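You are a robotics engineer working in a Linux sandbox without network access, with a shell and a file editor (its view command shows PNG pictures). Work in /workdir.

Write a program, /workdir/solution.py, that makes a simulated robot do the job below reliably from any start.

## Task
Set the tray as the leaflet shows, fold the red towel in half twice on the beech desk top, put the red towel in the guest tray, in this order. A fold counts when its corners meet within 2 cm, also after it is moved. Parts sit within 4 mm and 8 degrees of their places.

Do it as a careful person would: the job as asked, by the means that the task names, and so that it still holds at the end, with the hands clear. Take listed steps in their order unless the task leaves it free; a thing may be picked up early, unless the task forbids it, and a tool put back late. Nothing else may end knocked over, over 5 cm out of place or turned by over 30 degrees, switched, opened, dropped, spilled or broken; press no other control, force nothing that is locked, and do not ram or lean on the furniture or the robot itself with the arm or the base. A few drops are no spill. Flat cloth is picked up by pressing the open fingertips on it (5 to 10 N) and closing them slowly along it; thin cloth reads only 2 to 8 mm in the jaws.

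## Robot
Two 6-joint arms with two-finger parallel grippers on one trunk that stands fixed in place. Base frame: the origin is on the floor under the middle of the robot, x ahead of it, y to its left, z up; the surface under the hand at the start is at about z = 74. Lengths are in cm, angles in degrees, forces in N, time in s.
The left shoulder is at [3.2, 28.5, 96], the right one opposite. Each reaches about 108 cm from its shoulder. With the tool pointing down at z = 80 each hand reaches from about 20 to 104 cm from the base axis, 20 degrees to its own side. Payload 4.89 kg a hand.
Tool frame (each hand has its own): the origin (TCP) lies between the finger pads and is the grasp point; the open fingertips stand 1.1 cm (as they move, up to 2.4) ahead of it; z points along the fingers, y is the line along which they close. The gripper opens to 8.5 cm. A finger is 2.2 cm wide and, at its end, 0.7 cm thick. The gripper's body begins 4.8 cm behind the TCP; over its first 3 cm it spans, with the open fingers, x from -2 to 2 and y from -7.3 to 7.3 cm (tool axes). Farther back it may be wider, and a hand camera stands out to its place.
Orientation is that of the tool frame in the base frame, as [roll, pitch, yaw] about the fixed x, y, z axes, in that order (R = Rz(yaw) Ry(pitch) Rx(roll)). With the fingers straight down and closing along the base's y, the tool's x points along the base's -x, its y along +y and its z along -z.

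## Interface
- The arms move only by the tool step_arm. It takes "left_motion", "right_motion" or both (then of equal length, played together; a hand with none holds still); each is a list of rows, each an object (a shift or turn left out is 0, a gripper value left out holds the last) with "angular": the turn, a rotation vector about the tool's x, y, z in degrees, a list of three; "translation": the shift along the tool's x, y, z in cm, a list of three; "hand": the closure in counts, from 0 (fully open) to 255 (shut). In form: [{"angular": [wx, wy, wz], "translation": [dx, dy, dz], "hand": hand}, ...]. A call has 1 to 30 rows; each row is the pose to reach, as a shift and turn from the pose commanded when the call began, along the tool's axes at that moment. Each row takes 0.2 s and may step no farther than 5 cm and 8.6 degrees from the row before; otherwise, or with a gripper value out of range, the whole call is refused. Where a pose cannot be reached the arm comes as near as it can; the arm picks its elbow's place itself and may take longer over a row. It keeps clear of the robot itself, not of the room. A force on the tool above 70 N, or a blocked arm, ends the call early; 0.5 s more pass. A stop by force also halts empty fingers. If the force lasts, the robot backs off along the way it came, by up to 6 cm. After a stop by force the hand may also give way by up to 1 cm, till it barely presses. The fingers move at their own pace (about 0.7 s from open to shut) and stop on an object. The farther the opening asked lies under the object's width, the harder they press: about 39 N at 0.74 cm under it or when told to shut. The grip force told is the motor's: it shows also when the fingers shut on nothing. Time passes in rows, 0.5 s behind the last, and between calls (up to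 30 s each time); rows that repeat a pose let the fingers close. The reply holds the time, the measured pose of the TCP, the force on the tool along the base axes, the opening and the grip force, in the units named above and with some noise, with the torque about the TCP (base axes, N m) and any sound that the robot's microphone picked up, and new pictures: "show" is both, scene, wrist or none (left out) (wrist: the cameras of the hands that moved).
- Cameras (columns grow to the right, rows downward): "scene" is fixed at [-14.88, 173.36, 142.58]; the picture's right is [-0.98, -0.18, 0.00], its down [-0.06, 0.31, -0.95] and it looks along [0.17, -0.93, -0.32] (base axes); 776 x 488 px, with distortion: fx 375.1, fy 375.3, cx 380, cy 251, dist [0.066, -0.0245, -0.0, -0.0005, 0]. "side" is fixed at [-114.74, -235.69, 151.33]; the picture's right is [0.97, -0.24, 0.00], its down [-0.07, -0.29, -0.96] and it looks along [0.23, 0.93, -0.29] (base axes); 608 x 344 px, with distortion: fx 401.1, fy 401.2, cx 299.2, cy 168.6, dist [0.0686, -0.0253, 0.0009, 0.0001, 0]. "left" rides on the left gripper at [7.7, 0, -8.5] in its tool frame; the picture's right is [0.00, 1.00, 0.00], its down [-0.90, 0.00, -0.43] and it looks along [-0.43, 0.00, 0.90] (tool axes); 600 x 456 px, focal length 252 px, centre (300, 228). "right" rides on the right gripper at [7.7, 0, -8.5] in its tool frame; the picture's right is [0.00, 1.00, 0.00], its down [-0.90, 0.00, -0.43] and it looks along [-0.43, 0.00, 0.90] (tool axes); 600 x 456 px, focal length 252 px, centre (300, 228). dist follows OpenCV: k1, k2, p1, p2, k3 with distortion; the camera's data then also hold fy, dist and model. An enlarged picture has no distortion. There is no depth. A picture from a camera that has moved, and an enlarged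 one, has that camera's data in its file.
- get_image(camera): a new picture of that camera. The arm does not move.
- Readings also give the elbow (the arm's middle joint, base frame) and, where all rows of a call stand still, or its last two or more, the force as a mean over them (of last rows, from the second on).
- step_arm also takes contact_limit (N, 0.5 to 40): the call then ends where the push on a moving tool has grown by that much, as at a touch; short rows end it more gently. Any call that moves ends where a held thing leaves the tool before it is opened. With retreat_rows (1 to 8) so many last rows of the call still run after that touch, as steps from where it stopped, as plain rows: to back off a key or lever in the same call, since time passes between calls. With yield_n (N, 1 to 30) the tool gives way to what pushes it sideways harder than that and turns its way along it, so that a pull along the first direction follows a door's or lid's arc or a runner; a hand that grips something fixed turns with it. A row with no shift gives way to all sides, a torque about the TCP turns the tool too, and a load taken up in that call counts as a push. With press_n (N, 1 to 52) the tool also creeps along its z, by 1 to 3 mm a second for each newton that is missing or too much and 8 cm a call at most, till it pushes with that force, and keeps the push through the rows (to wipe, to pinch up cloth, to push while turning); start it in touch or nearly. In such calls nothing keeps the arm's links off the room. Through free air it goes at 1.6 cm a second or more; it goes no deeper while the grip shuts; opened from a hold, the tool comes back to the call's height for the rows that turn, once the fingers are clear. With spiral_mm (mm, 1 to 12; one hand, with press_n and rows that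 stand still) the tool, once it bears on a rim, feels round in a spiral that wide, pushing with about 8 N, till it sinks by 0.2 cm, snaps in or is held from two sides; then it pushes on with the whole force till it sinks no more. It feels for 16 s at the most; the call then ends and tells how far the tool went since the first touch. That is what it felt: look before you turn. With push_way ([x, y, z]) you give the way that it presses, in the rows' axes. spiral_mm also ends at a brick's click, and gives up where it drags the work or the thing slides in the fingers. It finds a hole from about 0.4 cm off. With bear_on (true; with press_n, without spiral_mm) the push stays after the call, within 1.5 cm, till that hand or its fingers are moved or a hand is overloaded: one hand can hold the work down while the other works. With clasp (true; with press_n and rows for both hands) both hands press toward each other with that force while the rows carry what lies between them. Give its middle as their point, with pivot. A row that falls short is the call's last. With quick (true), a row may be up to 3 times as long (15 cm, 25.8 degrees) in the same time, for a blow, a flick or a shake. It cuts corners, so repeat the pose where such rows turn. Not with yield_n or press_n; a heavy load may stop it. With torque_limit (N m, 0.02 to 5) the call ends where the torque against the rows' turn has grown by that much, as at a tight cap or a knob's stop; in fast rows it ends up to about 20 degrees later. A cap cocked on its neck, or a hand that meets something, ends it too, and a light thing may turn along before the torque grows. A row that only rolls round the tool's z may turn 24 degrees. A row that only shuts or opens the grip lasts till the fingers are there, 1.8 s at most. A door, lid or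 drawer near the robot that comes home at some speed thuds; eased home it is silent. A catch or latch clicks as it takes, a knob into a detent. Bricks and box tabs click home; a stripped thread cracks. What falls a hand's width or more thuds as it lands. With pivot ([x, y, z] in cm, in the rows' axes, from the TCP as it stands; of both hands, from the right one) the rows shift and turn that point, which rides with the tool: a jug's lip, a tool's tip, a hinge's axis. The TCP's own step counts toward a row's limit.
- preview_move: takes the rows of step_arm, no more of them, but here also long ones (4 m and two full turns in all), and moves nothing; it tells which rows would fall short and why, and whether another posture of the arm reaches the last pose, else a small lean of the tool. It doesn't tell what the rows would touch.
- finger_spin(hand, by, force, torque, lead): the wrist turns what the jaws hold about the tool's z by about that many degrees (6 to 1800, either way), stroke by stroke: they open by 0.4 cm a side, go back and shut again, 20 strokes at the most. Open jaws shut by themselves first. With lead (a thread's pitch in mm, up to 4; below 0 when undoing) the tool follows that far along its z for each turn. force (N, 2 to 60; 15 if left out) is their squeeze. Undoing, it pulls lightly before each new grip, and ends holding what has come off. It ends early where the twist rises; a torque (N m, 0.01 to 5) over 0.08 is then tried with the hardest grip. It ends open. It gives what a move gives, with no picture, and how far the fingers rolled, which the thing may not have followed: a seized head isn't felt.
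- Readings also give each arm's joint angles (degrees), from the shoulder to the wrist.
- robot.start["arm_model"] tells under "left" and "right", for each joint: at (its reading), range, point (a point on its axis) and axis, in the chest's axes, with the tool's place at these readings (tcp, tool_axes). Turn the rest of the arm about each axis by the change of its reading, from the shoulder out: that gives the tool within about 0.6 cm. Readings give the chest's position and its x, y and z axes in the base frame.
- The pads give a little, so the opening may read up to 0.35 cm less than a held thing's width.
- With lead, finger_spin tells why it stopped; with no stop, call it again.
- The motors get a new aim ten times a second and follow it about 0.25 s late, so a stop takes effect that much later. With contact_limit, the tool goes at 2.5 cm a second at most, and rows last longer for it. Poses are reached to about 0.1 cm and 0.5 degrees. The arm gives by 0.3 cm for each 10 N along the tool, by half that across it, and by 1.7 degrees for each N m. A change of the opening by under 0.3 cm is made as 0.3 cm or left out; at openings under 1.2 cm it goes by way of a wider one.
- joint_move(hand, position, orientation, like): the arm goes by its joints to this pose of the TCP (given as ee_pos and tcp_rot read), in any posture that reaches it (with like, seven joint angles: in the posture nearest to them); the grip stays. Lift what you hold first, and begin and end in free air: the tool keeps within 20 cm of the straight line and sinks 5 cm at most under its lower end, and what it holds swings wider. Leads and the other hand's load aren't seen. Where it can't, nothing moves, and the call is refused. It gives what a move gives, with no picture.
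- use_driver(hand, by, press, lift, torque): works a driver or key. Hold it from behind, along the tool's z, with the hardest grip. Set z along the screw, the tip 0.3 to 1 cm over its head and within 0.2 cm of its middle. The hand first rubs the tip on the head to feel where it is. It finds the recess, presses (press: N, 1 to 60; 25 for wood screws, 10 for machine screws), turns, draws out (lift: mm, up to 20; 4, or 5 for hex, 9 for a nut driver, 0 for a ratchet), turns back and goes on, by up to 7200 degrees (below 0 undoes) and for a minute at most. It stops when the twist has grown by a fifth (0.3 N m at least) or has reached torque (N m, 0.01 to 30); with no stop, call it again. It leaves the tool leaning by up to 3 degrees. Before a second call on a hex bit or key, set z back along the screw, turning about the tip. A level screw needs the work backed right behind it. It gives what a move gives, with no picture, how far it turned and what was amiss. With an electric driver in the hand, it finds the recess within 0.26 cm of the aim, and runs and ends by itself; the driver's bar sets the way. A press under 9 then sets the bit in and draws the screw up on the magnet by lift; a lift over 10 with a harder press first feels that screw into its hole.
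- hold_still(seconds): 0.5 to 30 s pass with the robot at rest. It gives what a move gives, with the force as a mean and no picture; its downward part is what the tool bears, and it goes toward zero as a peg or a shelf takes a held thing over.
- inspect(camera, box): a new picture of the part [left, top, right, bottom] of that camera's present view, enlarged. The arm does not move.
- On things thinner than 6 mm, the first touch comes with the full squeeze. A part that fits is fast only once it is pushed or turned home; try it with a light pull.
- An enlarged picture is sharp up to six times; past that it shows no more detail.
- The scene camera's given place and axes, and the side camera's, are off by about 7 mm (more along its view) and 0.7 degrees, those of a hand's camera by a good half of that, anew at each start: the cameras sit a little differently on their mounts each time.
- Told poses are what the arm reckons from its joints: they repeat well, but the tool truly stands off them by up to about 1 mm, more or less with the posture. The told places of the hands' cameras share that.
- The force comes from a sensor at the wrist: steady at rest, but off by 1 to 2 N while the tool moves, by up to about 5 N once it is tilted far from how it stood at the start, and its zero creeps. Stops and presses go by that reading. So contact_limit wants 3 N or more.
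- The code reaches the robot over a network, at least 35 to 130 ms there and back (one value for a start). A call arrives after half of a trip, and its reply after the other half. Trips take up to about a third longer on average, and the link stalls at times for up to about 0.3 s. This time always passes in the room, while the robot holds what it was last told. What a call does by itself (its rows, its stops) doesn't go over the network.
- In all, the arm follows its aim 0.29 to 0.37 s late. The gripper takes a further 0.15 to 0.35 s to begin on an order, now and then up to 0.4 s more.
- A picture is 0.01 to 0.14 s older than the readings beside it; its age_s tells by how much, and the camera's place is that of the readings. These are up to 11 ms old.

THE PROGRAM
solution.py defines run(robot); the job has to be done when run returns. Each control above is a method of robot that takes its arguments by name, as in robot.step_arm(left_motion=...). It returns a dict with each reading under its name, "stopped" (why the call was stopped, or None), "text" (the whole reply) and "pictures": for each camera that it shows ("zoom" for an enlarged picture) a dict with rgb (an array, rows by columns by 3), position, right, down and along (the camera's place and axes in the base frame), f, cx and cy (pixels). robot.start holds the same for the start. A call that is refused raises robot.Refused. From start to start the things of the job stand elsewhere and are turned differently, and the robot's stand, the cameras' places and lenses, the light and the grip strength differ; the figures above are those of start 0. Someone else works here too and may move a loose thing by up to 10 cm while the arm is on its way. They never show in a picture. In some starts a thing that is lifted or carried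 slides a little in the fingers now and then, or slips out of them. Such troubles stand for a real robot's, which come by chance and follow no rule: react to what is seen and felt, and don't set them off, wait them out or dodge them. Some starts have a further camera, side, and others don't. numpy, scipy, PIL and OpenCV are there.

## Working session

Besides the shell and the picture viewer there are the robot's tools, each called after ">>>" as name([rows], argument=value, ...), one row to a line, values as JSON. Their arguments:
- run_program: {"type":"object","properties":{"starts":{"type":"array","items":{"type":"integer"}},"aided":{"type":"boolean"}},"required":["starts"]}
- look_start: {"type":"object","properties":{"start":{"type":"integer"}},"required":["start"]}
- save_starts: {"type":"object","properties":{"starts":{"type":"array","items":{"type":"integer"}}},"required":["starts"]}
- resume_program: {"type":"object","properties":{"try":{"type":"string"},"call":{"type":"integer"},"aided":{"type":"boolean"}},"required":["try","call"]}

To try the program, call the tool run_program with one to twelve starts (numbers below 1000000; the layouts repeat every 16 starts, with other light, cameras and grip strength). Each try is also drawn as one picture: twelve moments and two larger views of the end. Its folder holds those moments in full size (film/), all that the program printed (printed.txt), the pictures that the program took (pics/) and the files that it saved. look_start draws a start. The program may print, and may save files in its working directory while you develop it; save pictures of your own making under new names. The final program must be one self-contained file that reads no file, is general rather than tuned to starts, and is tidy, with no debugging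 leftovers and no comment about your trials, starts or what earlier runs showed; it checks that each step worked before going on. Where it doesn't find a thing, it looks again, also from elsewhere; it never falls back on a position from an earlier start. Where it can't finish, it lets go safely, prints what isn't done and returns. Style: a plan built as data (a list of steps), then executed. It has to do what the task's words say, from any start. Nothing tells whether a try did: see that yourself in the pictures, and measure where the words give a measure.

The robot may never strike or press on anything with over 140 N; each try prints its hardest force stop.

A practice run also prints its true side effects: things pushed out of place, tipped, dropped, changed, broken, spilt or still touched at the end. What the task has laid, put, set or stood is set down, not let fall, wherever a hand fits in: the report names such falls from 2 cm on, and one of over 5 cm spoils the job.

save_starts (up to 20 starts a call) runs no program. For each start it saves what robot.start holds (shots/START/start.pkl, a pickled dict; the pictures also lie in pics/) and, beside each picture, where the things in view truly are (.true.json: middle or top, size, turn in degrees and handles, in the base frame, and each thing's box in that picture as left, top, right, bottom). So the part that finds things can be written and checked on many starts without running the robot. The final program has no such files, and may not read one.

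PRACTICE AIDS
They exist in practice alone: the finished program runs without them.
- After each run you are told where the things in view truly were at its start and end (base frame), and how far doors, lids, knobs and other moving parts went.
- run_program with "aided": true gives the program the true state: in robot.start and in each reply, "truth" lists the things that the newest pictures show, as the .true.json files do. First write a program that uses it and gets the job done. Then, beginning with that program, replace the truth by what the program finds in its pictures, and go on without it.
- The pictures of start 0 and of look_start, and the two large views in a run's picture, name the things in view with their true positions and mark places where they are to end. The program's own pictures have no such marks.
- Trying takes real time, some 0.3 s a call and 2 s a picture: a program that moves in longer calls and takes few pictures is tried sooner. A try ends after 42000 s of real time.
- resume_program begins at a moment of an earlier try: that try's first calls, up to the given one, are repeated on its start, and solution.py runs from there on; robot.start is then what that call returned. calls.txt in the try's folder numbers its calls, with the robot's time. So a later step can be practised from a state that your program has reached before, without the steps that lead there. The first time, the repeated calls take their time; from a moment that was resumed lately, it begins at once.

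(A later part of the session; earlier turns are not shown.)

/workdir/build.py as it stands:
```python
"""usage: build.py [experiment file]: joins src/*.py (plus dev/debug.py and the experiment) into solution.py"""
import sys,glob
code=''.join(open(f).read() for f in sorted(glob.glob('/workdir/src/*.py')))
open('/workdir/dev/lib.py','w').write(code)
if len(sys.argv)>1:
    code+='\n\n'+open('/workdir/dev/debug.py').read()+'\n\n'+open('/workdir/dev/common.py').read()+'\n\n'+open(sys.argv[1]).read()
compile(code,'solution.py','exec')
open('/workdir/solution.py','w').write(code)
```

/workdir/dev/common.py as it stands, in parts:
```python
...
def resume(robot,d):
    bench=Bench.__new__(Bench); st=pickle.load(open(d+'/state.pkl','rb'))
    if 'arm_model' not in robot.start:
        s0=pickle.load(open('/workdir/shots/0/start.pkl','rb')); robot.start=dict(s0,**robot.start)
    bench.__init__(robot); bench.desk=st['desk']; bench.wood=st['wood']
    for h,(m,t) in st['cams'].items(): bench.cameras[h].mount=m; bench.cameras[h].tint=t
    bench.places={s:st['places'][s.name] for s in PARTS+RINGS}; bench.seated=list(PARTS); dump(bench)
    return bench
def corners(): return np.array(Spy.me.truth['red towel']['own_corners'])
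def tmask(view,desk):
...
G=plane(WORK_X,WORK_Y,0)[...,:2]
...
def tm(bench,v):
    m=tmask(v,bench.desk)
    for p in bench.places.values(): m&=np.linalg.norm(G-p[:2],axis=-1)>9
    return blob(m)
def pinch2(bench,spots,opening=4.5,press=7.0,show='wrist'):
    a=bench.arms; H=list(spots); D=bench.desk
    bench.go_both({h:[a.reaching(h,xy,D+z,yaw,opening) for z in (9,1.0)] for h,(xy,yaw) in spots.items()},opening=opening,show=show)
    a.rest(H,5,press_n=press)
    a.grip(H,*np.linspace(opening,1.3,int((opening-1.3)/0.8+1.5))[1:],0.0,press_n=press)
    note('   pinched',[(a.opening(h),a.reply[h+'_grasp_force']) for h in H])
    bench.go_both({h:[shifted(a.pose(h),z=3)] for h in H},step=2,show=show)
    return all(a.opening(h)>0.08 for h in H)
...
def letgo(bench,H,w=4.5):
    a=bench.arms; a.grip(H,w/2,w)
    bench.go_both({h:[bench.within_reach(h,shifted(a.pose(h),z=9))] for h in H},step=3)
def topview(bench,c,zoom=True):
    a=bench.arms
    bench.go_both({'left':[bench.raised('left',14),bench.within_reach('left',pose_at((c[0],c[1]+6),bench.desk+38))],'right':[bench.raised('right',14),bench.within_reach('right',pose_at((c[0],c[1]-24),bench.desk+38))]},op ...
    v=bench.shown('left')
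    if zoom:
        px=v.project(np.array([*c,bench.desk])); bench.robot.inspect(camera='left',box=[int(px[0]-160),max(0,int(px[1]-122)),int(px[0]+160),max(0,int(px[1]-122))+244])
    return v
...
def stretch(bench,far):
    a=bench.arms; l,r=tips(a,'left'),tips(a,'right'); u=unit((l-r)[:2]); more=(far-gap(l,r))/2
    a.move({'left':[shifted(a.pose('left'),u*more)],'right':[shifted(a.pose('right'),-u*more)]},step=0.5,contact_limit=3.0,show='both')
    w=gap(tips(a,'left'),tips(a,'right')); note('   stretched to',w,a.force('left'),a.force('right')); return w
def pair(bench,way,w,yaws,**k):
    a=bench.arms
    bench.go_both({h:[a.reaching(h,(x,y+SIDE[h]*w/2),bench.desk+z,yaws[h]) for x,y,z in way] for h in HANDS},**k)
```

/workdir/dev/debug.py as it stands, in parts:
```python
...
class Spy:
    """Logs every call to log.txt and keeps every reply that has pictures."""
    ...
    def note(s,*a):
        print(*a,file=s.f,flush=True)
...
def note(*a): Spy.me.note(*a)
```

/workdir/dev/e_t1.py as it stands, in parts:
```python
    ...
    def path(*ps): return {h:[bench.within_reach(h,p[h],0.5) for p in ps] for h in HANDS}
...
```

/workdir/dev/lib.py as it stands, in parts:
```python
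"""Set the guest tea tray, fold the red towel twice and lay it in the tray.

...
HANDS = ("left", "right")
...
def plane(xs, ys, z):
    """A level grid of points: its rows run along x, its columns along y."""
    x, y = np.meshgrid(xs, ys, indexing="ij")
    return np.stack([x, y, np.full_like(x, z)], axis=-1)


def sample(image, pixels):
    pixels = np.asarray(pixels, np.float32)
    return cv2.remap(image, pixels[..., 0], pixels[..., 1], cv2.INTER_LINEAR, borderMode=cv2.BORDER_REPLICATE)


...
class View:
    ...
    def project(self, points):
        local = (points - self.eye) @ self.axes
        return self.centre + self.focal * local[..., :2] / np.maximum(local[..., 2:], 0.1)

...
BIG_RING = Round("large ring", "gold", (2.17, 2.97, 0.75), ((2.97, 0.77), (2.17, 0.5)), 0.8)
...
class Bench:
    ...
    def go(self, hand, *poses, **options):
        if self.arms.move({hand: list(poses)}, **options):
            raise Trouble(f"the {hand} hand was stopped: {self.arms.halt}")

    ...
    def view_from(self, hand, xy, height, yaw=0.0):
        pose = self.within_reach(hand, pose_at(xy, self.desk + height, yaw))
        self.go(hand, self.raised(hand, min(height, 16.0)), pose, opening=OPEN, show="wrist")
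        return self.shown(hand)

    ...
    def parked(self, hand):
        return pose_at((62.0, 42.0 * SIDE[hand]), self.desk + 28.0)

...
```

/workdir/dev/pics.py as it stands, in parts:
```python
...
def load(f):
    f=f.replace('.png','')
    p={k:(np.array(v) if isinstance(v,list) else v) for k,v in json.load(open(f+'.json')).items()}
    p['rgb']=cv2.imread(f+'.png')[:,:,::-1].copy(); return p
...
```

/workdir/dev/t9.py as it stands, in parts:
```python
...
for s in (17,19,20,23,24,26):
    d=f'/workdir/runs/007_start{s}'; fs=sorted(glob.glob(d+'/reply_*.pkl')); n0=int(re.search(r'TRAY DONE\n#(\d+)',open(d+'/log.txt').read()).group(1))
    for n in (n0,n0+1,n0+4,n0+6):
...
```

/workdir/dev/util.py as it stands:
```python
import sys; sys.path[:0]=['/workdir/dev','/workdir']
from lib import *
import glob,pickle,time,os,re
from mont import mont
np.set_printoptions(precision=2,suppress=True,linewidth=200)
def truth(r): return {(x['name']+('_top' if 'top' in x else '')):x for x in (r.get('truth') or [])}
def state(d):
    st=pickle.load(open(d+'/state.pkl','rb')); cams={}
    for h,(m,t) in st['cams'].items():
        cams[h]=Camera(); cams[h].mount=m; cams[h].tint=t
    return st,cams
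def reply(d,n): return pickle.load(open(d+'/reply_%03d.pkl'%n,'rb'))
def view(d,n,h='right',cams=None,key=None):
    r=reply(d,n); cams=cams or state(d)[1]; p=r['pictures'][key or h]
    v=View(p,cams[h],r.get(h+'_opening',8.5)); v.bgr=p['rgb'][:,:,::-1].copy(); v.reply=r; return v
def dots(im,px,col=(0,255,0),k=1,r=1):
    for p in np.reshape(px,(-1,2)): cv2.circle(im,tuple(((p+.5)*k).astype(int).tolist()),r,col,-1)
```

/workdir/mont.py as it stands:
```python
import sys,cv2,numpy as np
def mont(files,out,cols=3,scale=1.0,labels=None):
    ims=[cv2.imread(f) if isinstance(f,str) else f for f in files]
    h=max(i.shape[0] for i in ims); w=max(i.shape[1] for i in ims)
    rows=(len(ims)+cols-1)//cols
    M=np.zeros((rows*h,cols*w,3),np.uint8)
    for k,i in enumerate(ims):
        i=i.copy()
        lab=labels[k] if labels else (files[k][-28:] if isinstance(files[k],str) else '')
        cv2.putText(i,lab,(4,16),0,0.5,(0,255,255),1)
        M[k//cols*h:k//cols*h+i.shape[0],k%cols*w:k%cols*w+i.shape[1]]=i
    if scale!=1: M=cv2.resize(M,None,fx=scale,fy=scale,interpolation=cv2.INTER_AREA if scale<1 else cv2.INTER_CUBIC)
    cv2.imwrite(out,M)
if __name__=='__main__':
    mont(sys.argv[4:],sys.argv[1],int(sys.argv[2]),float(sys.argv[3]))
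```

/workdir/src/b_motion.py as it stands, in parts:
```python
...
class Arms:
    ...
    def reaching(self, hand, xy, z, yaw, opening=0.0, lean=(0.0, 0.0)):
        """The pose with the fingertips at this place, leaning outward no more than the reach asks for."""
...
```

View /workdir/view/a.png

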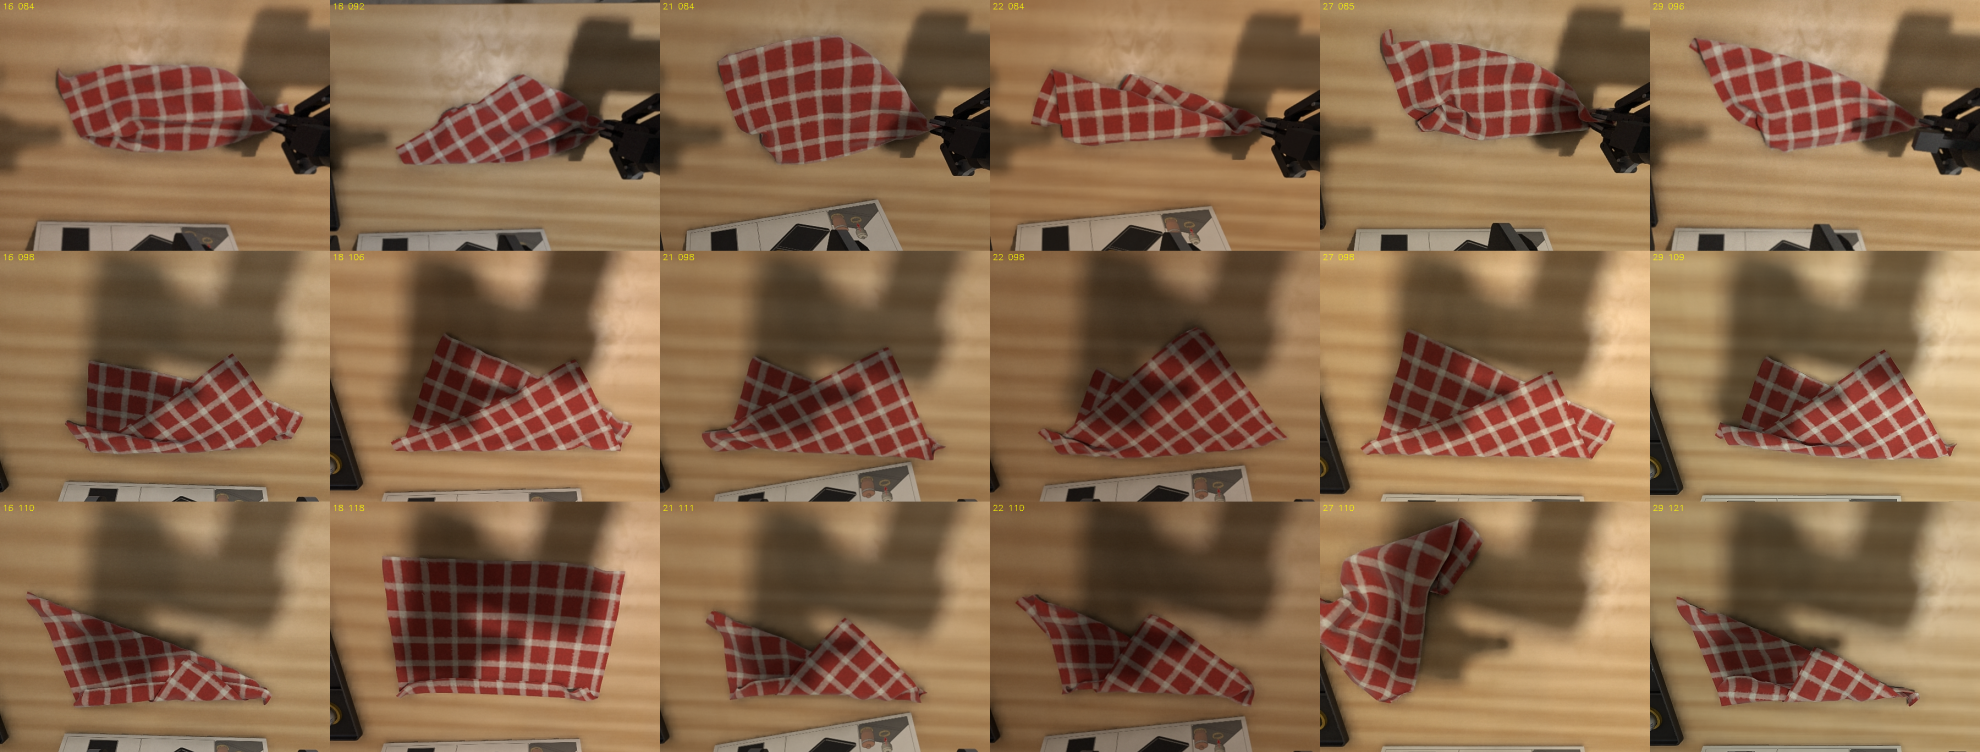

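```bash
cd /workdir
cat >> dev/util.py <<'E'
def lastn(d,key):
    return [int(f[-7:-4]) for f in sorted(glob.glob(d+'/reply_*.pkl')) if key in pickle.load(open(f,'rb'))['pictures']]
def rect(v,x0=55,x1=98,y0=-22,y1=32,k=16,z=74.2,tr=None):
    g=plane(np.arange(x1,x0,-1/k),np.arange(y1,y0,-1/k),z); im=sample(v.bgr,v.project(g))
    for x in range(60,x1,5): cv2.putText(im,str(x),(0,int((x1-x)*k)+4),0,0.35,(255,255,255),1)
    for y in range(-50,y1,5): cv2.putText(im,'|%d'%y,(int((y1-y)*k)-1,im.shape[0]-3),0,0.35,(255,255,255),1)
    t=truth(v.reply).get('red towel')
    if t:
        for i,c in enumerate(t['own_corners']):
            p=(int((y1-c[1])*k),int((x1-c[0])*k)); cv2.circle(im,p,3,(0,255,0),-1); cv2.putText(im,str(i+1),(p[0]+4,p[1]-4-8*(i%2)),0,0.4,(0,255,0),1)
    return im
E
python - <<'E'
import sys; sys.path.insert(0,'/workdir/dev')
from util import *
d='/workdir/runs/008_start18'; ns=lastn(d,'zoom')
ims=[rect(view(d,n,'left',key='zoom')) for n in ns[-2:]]
d='/workdir/runs/008_start22'; ns=lastn(d,'zoom'); ims.append(rect(view(d,ns[1],'left',key='zoom')))
d='/workdir/runs/008_start21'; ns=lastn(d,'zoom'); ims.append(rect(view(d,ns[0],'right',key='zoom')))
mont(ims,'/workdir/view/a.png',2,1.0)
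for d in sorted(glob.glob('/workdir/runs/008*')):
    C=[np.array(eval(l.split('towel ')[1].split(']]')[0]+']]')) for l in open(d+'/log.txt') if l.startswith('      towel')]
    print(d[-2:],np.max([[np.linalg.norm(c[i]-c[j]) for i,j in ((0,1),(2,3),(1,2),(0,3),(0,2),(1,3))] for c in C],0))
E
tail -5 runs/008_start18/calls.txt; grep -B12 -A12 "held thing" runs/008_start29/log.txt | cut -c1-170
```

```text
16 [21.12 17.51 39.05 38.21 47.94 27.71]
18 [26.95 22.09 38.76 38.69 46.35 40.74]
21 [19.39 21.48 38.21 36.97 45.88 24.59]
22 [20.88 26.34 37.78 37.89 50.1  23.58]
27 [23.87 15.79 38.93 38.83 49.18 25.18]
29 [22.67 22.26 37.6  37.89 50.21 21.51]
87 239.4 s step_arm
88 241.2 s step_arm
89 243.0 s step_arm
90 246.2 s step_arm
91 246.3 s inspect
   seated? clay lid [-0.12  0.02  0.    0.    0.  ] 0.78 [-0.17  0.03  0.06 -0.66  0.55] 0.78
#44 412s step_arm t=114.2 | r9 [83.28, -11.47, 84.92] [180.0, 0.3, 130.1] F[0.2, 0.1, 0.4] o8.48 show=wrist
   sight sugar pot [83.75 -6.6  73.97] was [ 83.23 -11.51  73.97] share 0.72 score 0.76
#45 417s step_arm t=115.6 | r3 [83.85, -6.59, 84.92] [180.0, 0.3, 130.2] F[0.0, 0.2, -0.3] o8.48 show=wrist
   sight sugar pot [84.08 -3.28 73.97] was [83.75 -6.6  73.97] share 0.80 score 0.76
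#46 421s step_arm t=116.8 | r2 [84.13, -3.33, 84.98] [180.0, 0.2, 129.7] F[0.0, 0.0, -0.2] o8.48 show=wrist
   sight sugar pot [84.11 -3.32 73.97] was [84.08 -3.28 73.97] share 0.84 score 0.75
#47 425s step_arm t=118.0 | r2 [84.13, -3.33, 84.94] [180.0, 0.2, 129.7] F[-0.1, 0.0, 0.0] o7.40 
#48 437s step_arm t=121.4 | r2 [84.14, -3.34, 78.02] [180.0, 0.2, 129.7] F[0.1, 0.3, 0.0] o7.40 contact_limit=6.0 show=wrist
   between [-0.03  0.06  0.  ] share 0.60
#49 444s step_arm t=123.8 | r2 [84.13, -3.34, 78.04] [-179.9, -0.1, 130.1] F[0.0, 0.3, 0.1] o4.36 
#50 450s step_arm t=125.1 | r3 [84.15, -3.26, 81.24] [-179.9, -0.1, 130.1] F[0.0, 0.2, -1.0] o4.36 
#51 458s step_arm t=126.8 | r8 [89.6, -20.18, 81.17] [179.6, -0.2, 173.0] F[-0.1, 0.4, 0.2] o3.64 show=wrist STOP stopped in row 7 (right hand): the held thing left the t
#52 462s step_arm t=128.4 | r4 [89.63, -20.2, 90.93] [179.6, -0.2, 172.9] F[0.0, 0.2, -0.1] o8.52 
#53 468s step_arm t=130.3 | r6 [77.95, -25.05, 105.94] [179.9, 0.1, -179.8] F[0.3, 0.5, -0.5] o8.52 show=wrist
   find_again sugar pot [ 87.   -13.    73.97] share 0.86 score 0.70
#54 476s step_arm t=132.9 | r9 [86.96, -12.96, 85.0] [179.8, -0.1, 129.9] F[-0.2, 0.4, 0.1] o8.52 show=wrist
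   sight sugar pot [ 87.09 -12.94  73.97] was [ 87.   -13.    73.97] share 0.82 score 0.73
#55 481s step_arm t=134.7 | r2 [87.11, -12.93, 84.99] [179.8, -0.1, 129.9] F[0.4, 0.5, 0.3] o7.44 
#56 490s step_arm t=138.1 | r2 [87.11, -12.95, 78.11] [179.8, -0.1, 129.9] F[-0.1, 0.2, 0.3] o7.44 contact_limit=6.0 show=wrist
   between [-0.02  0.03  0.  ] share 0.56
#57 496s step_arm t=140.3 | r2 [87.11, -12.94, 78.13] [-179.7, 0.1, 129.9] F[-0.2, 0.2, 0.3] o4.36 
#58 502s step_arm t=141.6 | r3 [87.08, -12.95, 81.3] [-179.7, 0.1, 129.9] F[0.1, 0.4, -1.1] o4.36 
#59 511s step_arm t=143.9 | r8 [90.53, -23.04, 81.36] [-179.6, 0.1, 179.9] F[-0.3, 0.4, -0.8] o4.36 show=wrist
   held sugar pot [-0.12 -0.03  0.    0.    0.  ] 0.49 [-0.14 -0.03 -0.04 -1.4   0.  ] 0.57
```

View /workdir/view/a.png

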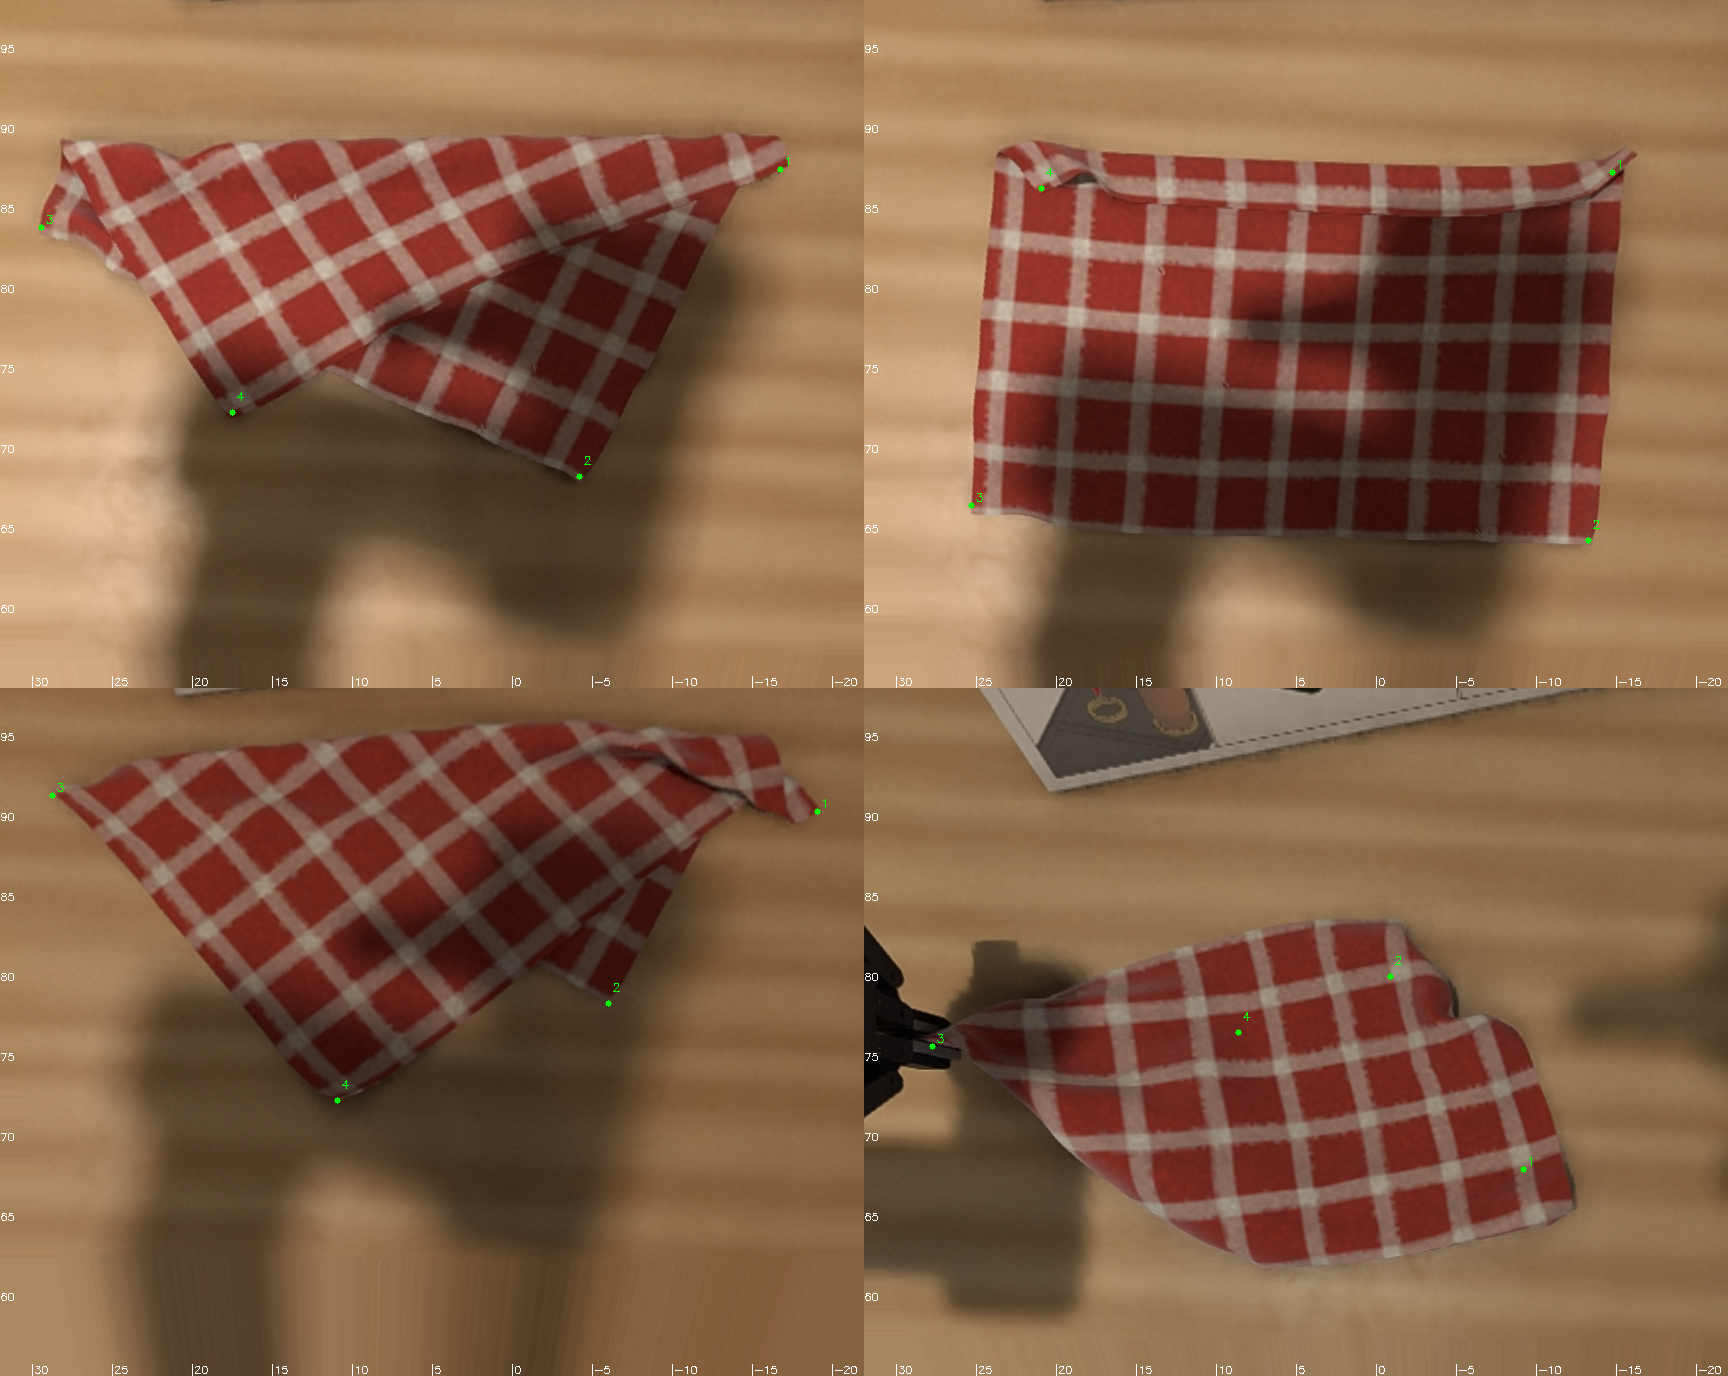

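```bash
cd /workdir && cat >> dev/common.py <<'E'
def rview(bench,c,h='right',H=30):
    v=bench.view_from(h,(c[0],c[1]),H); px=v.project(np.array([*c[:2],bench.desk]))
    t=max(0,int(px[1]-99)); bench.robot.inspect(camera=h,box=[int(px[0]-130),t,int(px[0]+130),t+198]); return v
E
cat > dev/e_f1.py <<'E'
def run(robot):
    robot=Spy(robot); bench=resume(robot,'/workdir/runs/008_start18'); a=bench.arms; D=bench.desk
    X=75; Y=4
    spots={'left':((79.3,23.0),-93),'right':((77.7,-13.0),87)}
    pinch2(bench,spots,4.0)
    yaws={'left':-90,'right':90}; w=36
    pair(bench,[(78.5,5,16)],w,yaws,step=2,show='both')
    w=stretch(bench,40)-0.5
    pair(bench,[(82,5,15),(70,5,4),(66,5,0.6)],w,yaws,step=2,show='wrist')
    letgo(bench,HANDS,4.0)
    v=topview(bench,(X,Y)); m=tm(bench,v); C=corners(); mid=G[m].mean(0); mid[1]=C[:,1].mean(); note('mid',mid)
    bench.go('left',bench.parked('left'))
    pinch2(bench,{'right':(mid,0)},4.0)
    bench.go('right',a.reaching('right',mid,D+21,0),step=2,show='both')
    bench.go('right',a.reaching('right',mid+(0,4),D+20.5,0),a.reaching('right',mid+(0,-14),D+4,0),a.reaching('right',mid+(0,-19),D+0.8,0),step=2,show='wrist')
    letgo(bench,['right'],4.0)
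    v=rview(bench,mid+(0,-10))
    m=tm(bench,v); P=G[m]; c=np.array([P[:,0].mean(),np.percentile(P[:,1],1)])
    pinch2(bench,{'right':(c+(0,2.0),0)},5.0)
    T=bench.places[BIG_RING][:2]+(-18.1,4.5)
    bench.go('right',a.reaching('right',c+(0,8),D+22,0),a.reaching('right',c+(0,-5),D+24,-40),a.reaching('right',T+(14,0),D+23,-90),step=2.5,show='both')
    bench.go('right',a.reaching('right',T+(-4,0),D+5,-90),a.reaching('right',T+(-8,0),D+1.4,-90),step=2,show='wrist')
    letgo(bench,['right'],3.0)
    rview(bench,T)
E
python build.py dev/e_f1.py
```

```text
(no output)
```

>>> resume_program(try="008_start18", call=90, aided=true)

```text
start 18: the program ran to its end; ended at 332 s after 32 calls; force stops 0; side effects: none; picture: runs/009_start18/film.png
truly, at the start (base frame, cm): clay cup middle [92.0, -15.7, 77.6], turned 84.0 degrees; tea strainer middle [73.7, -0.6, 76.4], turned 70.0 degrees; clay lid middle [74.0, -18.0, 75.5], turned 50.0 degrees; sugar pot middle [88.1, -7.7, 76.8], turned 123.0 degrees; red towel middle [75.7, 28.5, 75.7], its own corners [[67.7, 24.5, 74.1], [75.7, 18.7, 74.1], [79.2, 41.4, 74.1], [66.3, 33.5, 74.1]], 32% lying open; beech desk top top [87.8, -1.0, 74.0], turned -90.0 degrees; guest tray top [74.0, -35.5, 74.5], turned -90.0 degrees; guest tray middle [79.6, -35.5, 75.0], turned -90.0 degrees
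truly, at the end (base frame, cm): clay cup middle [92.1, -40.0, 78.1], turned 94.0 degrees; tea strainer middle [92.1, -40.2, 80.1], turned 71.0 degrees; clay lid middle [92.2, -40.3, 83.4], turned 54.0 degrees; sugar pot middle [92.0, -30.6, 77.3], turned 128.0 degrees; red towel middle [73.5, -35.4, 75.4], its own corners [[82.2, -41.7, 74.6], [83.1, -41.3, 74.6], [83.8, -40.1, 75.3], [80.4, -41.4, 75.2]], 24% lying open; beech desk top top [87.8, -1.0, 74.0], turned -90.0 degrees; guest tray top [74.0, -35.5, 74.5], turned -90.0 degrees; guest tray middle [79.6, -35.5, 75.0], turned -90.0 degrees
```

```bash
cd /workdir; cut -c1-215 runs/009_start18/log.txt | grep -v "^#.*step_arm.*o8.5" | head -70; python - <<'E'
import sys; sys.path.insert(0,'/workdir/dev')
from util import *
d='/workdir/runs/009_start18'; ns=lastn(d,'zoom')
ims=[rect(view(d,ns[0],'left',key='zoom'),k=12),rect(view(d,ns[1],'right',key='zoom'),k=12),rect(view(d,ns[2],'right',key='zoom'),y0=-60,y1=-6,k=12,z=75)]
mont(ims,'/workdir/view/a.png',3,1.0)
E
```

```text
#1 12s step_arm t=250.2 | l16 [79.18, 22.99, 77.29] [-179.9, 0.1, 87.3] F[-0.7, -0.3, 0.1] o4.01 | r16 [77.69, -13.09, 77.27] [-179.8, -0.3, -92.8] F[0.2, 0.0, 0.2] o4.01 show=wrist
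      towel [[87.2, -14.8, 77.0], [64.2, -13.3, 74.1], [66.4, 25.3, 74.1], [86.2, 20.9, 74.2]] 0.85 77.0
#2 24s step_arm t=252.0 | l5 [79.22, 22.96, 76.25] [-179.9, 0.1, 87.3] F[-1.5, -0.1, 7.0] o4.03 | r5 [77.72, -13.1, 76.44] [-179.8, -0.1, -92.8] F[-0.3, 0.9, 9.6] o4.03 press_n=7.0
#3 99s step_arm t=259.2 | l4 [79.23, 22.97, 76.42] [179.7, 0.0, 87.3] F[0.9, -1.1, 6.8] o0.41 | r4 [77.7, -13.11, 76.61] [-179.5, -0.2, -92.8] F[2.0, 0.8, 7.1] o0.24 press_n=7.0
   pinched [(0.41, 4.5), (0.24, 28.2)]
#4 123s step_arm t=261.2 | l3 [79.16, 22.97, 78.94] [179.9, 0.0, 87.3] F[0.0, -0.3, -0.4] o0.24 | r3 [77.67, -13.11, 79.22] [-179.7, -0.2, -92.8] F[0.1, -0.3, -0.3] o0.24 show=wrist
      towel [[83.5, -14.9, 76.3], [66.1, -13.5, 74.1], [68.2, 25.4, 74.1], [83.9, 21.2, 74.3]] 0.73 78.2
#5 150s step_arm t=263.6 | l8 [78.56, 23.04, 92.18] [-179.7, 0.0, 89.8] F[-0.8, -0.7, -0.4] o0.24 | r8 [78.56, -13.02, 92.19] [179.5, 0.0, -90.2] F[0.2, 0.3, -0.3] o0.24 show=both
      towel [[79.2, -14.8, 77.9], [77.5, -13.9, 77.6], [77.8, 25.0, 78.5], [80.6, 23.2, 78.8]] 0.13 91.5
#6 166s step_arm t=264.9 | l4 [78.56, 23.58, 92.17] [-179.7, 0.1, 89.8] F[-0.9, -2.5, -0.4] o0.24 | r4 [78.59, -13.57, 92.13] [179.5, 0.1, -90.2] F[0.4, 2.2, -0.5] o0.24 contact_limit=3.0 show=both STOP stopped in r
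      towel [[79.3, -14.8, 77.9], [78.3, -13.7, 77.6], [78.2, 24.9, 78.6], [80.3, 23.1, 78.8]] 0.1 91.4
   stretched to 37.14143714001566 [-0.9 -2.5 -0.4] [ 0.4  2.2 -0.5]
#7 212s step_arm t=268.7 | l14 [66.01, 23.4, 77.07] [179.8, -0.3, 90.3] F[-0.3, -0.4, 1.5] o0.24 | r14 [65.99, -13.39, 77.16] [-180.0, -0.1, -89.7] F[0.7, 0.0, 0.2] o0.24 show=wrist
      towel [[77.9, -14.4, 74.2], [77.6, -13.7, 74.1], [77.1, 24.9, 74.3], [77.1, 22.9, 76.4]] 0.46 76.4
#8 233s step_arm t=270.5 | l2 [66.01, 23.41, 77.06] [-180.0, 0.2, 90.3] F[0.0, -0.2, 0.5] o4.03 | r2 [65.98, -13.4, 77.13] [-180.0, -0.1, -89.7] F[0.5, 0.1, 0.0] o4.03 
#9 242s step_arm t=272.2 | l5 [65.98, 23.37, 86.02] [-180.0, 0.2, 90.3] F[-0.5, -0.6, -0.8] o4.03 | r5 [66.05, -13.41, 86.12] [-180.0, -0.1, -89.7] F[0.6, -0.3, -0.5] o4.03 
      towel [[77.9, -14.4, 74.1], [77.7, -13.6, 74.1], [77.3, 24.7, 74.4], [76.6, 22.3, 76.9]] 0.51 76.9
#11 254s inspect camera=left box=[110, 38, 430, 282]
mid [70.77753656  4.75      ]
#13 272s step_arm t=281.6 | r11 [70.78, 4.71, 77.29] [-180.0, -0.1, -180.0] F[0.1, -0.4, 0.1] o3.96 show=wrist
#14 288s step_arm t=283.3 | r5 [70.78, 4.7, 76.46] [179.9, 0.1, -180.0] F[-0.2, 0.2, 9.5] o4.01 press_n=7.0
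#15 320s step_arm t=285.9 | r4 [70.83, 4.7, 76.68] [179.9, 0.1, -180.0] F[0.2, 0.4, 7.3] o0.72 press_n=7.0
   pinched [(0.72, 25.8)]
#16 341s step_arm t=287.3 | r3 [70.73, 4.67, 79.31] [-180.0, -0.2, 179.9] F[0.3, -0.3, 0.1] o0.72 show=wrist
      towel [[78.5, -12.5, 74.1], [78.1, -12.1, 74.1], [78.3, 22.3, 74.4], [77.2, 19.7, 77.0]] 0.45 79.4
#17 374s step_arm t=290.1 | r10 [70.75, 4.81, 97.24] [-180.0, -0.2, 179.9] F[0.5, -0.4, -0.5] o0.72 show=both
      towel [[77.5, 1.5, 77.3], [76.5, 4.3, 76.6], [77.6, 5.8, 76.4], [77.7, 7.8, 78.8]] 0.08 96.7
#18 423s step_arm t=294.6 | r19 [70.81, -14.31, 77.11] [-179.8, 0.3, 179.9] F[0.1, 0.2, 1.0] o0.24 show=wrist
      towel [[77.9, -1.5, 74.1], [76.0, 2.7, 74.1], [77.1, 4.8, 74.4], [77.4, 2.7, 75.5]] 0.25 76.5
#19 442s step_arm t=296.4 | r2 [70.79, -14.31, 77.12] [-179.8, 0.3, 179.9] F[0.0, 0.0, 0.6] o4.03 
#20 452s step_arm t=298.2 | r5 [70.75, -14.29, 86.1] [-179.8, 0.3, 179.9] F[0.1, -0.2, -0.1] o4.03 
#21 456s step_arm t=300.2 | r6 [70.8, -5.25, 103.96] [-180.0, 0.0, 179.9] F[0.2, -0.5, 0.0] o8.47 show=wrist
      towel [[77.9, -1.2, 74.1], [76.0, 3.0, 74.1], [77.1, 5.1, 74.4], [77.5, 3.2, 75.0]] 0.26 76.2
#22 457s inspect camera=right box=[171, 70, 431, 268]
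#23 467s step_arm t=302.7 | r8 [71.31, -13.24, 77.14] [179.9, 0.0, 179.9] F[0.0, 0.0, 0.6] o4.99 show=wrist
#24 483s step_arm t=304.5 | r5 [71.35, -13.21, 76.39] [179.5, 0.1, 180.0] F[-1.3, 0.3, 7.2] o5.04 press_n=7.0
#25 590s step_arm t=312.5 | r6 [71.36, -13.34, 76.87] [-179.9, -0.1, -179.9] F[0.2, -2.1, 7.3] o0.79 press_n=7.0
   pinched [(0.79, 11.8)]
#26 616s step_arm t=314.5 | r3 [71.27, -13.23, 79.61] [-179.9, -0.1, -179.9] F[0.1, 0.0, -0.1] o0.31 show=wrist
      towel [[78.1, -1.4, 74.1], [75.9, 2.1, 74.1], [76.8, 3.9, 74.6], [77.6, 0.3, 75.4]] 0.23 79.7
#27 699s step_arm t=320.1 | r24 [87.89, -35.59, 99.23] [179.7, 0.0, 89.9] F[0.4, 0.1, 0.0] o0.31 show=both
      towel [[85.3, -41.2, 78.9], [86.5, -41.4, 78.9], [88.6, -40.5, 78.5], [88.9, -41.4, 82.0]] 0.06 99.3
#28 765s step_arm t=324.3 | r17 [65.99, -35.61, 77.84] [-180.0, -0.2, 90.1] F[1.3, 0.1, 2.6] o0.31 show=wrist
      towel [[82.1, -41.7, 74.6], [83.1, -41.2, 74.6], [83.9, -40.2, 75.3], [80.1, -41.2, 76.4]] 0.23 79.3
#29 791s step_arm t=326.1 | r2 [65.94, -35.62, 77.72] [-180.0, -0.2, 90.1] F[0.5, -0.2, 0.4] o3.05 
#30 805s step_arm t=327.8 | r5 [65.91, -35.58, 86.75] [179.9, -0.2, 90.1] F[0.6, 0.3, 0.0] o3.05 
      towel [[82.2, -41.7, 74.6], [83.1, -41.3, 74.6], [83.8, -40.1, 75.3], [80.4, -41.4, 75.2]] 0.24 78.3
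#32 815s inspect camera=right box=[171, 70, 431, 268]
```

View /workdir/view/a.png

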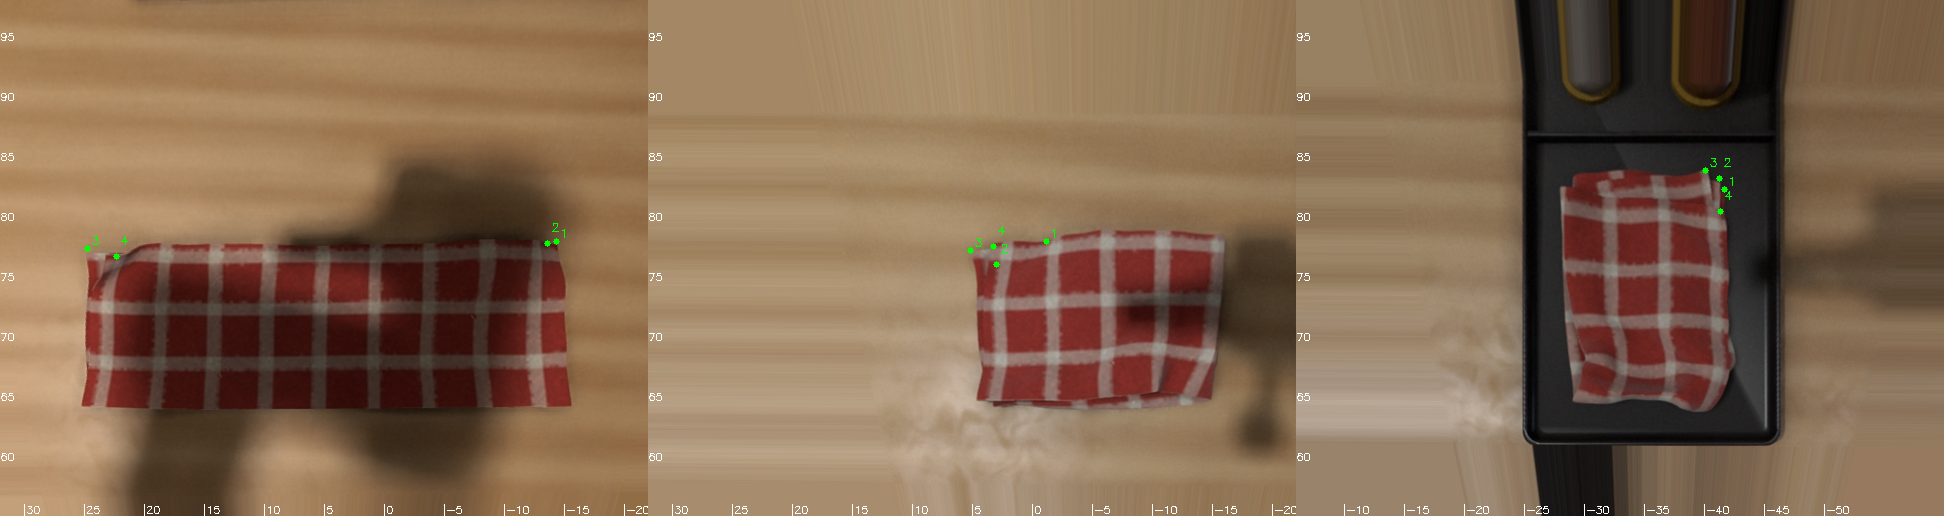

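```bash
cd /workdir
python - <<'E'
import sys; sys.path.insert(0,'/workdir/dev')
from util import *
d='/workdir/runs/009_start18'
ims=[];lab=[]
for n,h in ((1,'left'),(4,'left'),(5,'left'),(7,'left'),(13,'right'),(16,'right'),(17,'right'),(18,'right'),(23,'right'),(26,'right'),(27,'right'),(28,'right')):
    ims.append(view(d,n,h).bgr); lab.append(str(n))
mont(ims,'/workdir/view/a.png',4,0.8,lab)
E
```

```text
(no output)
```

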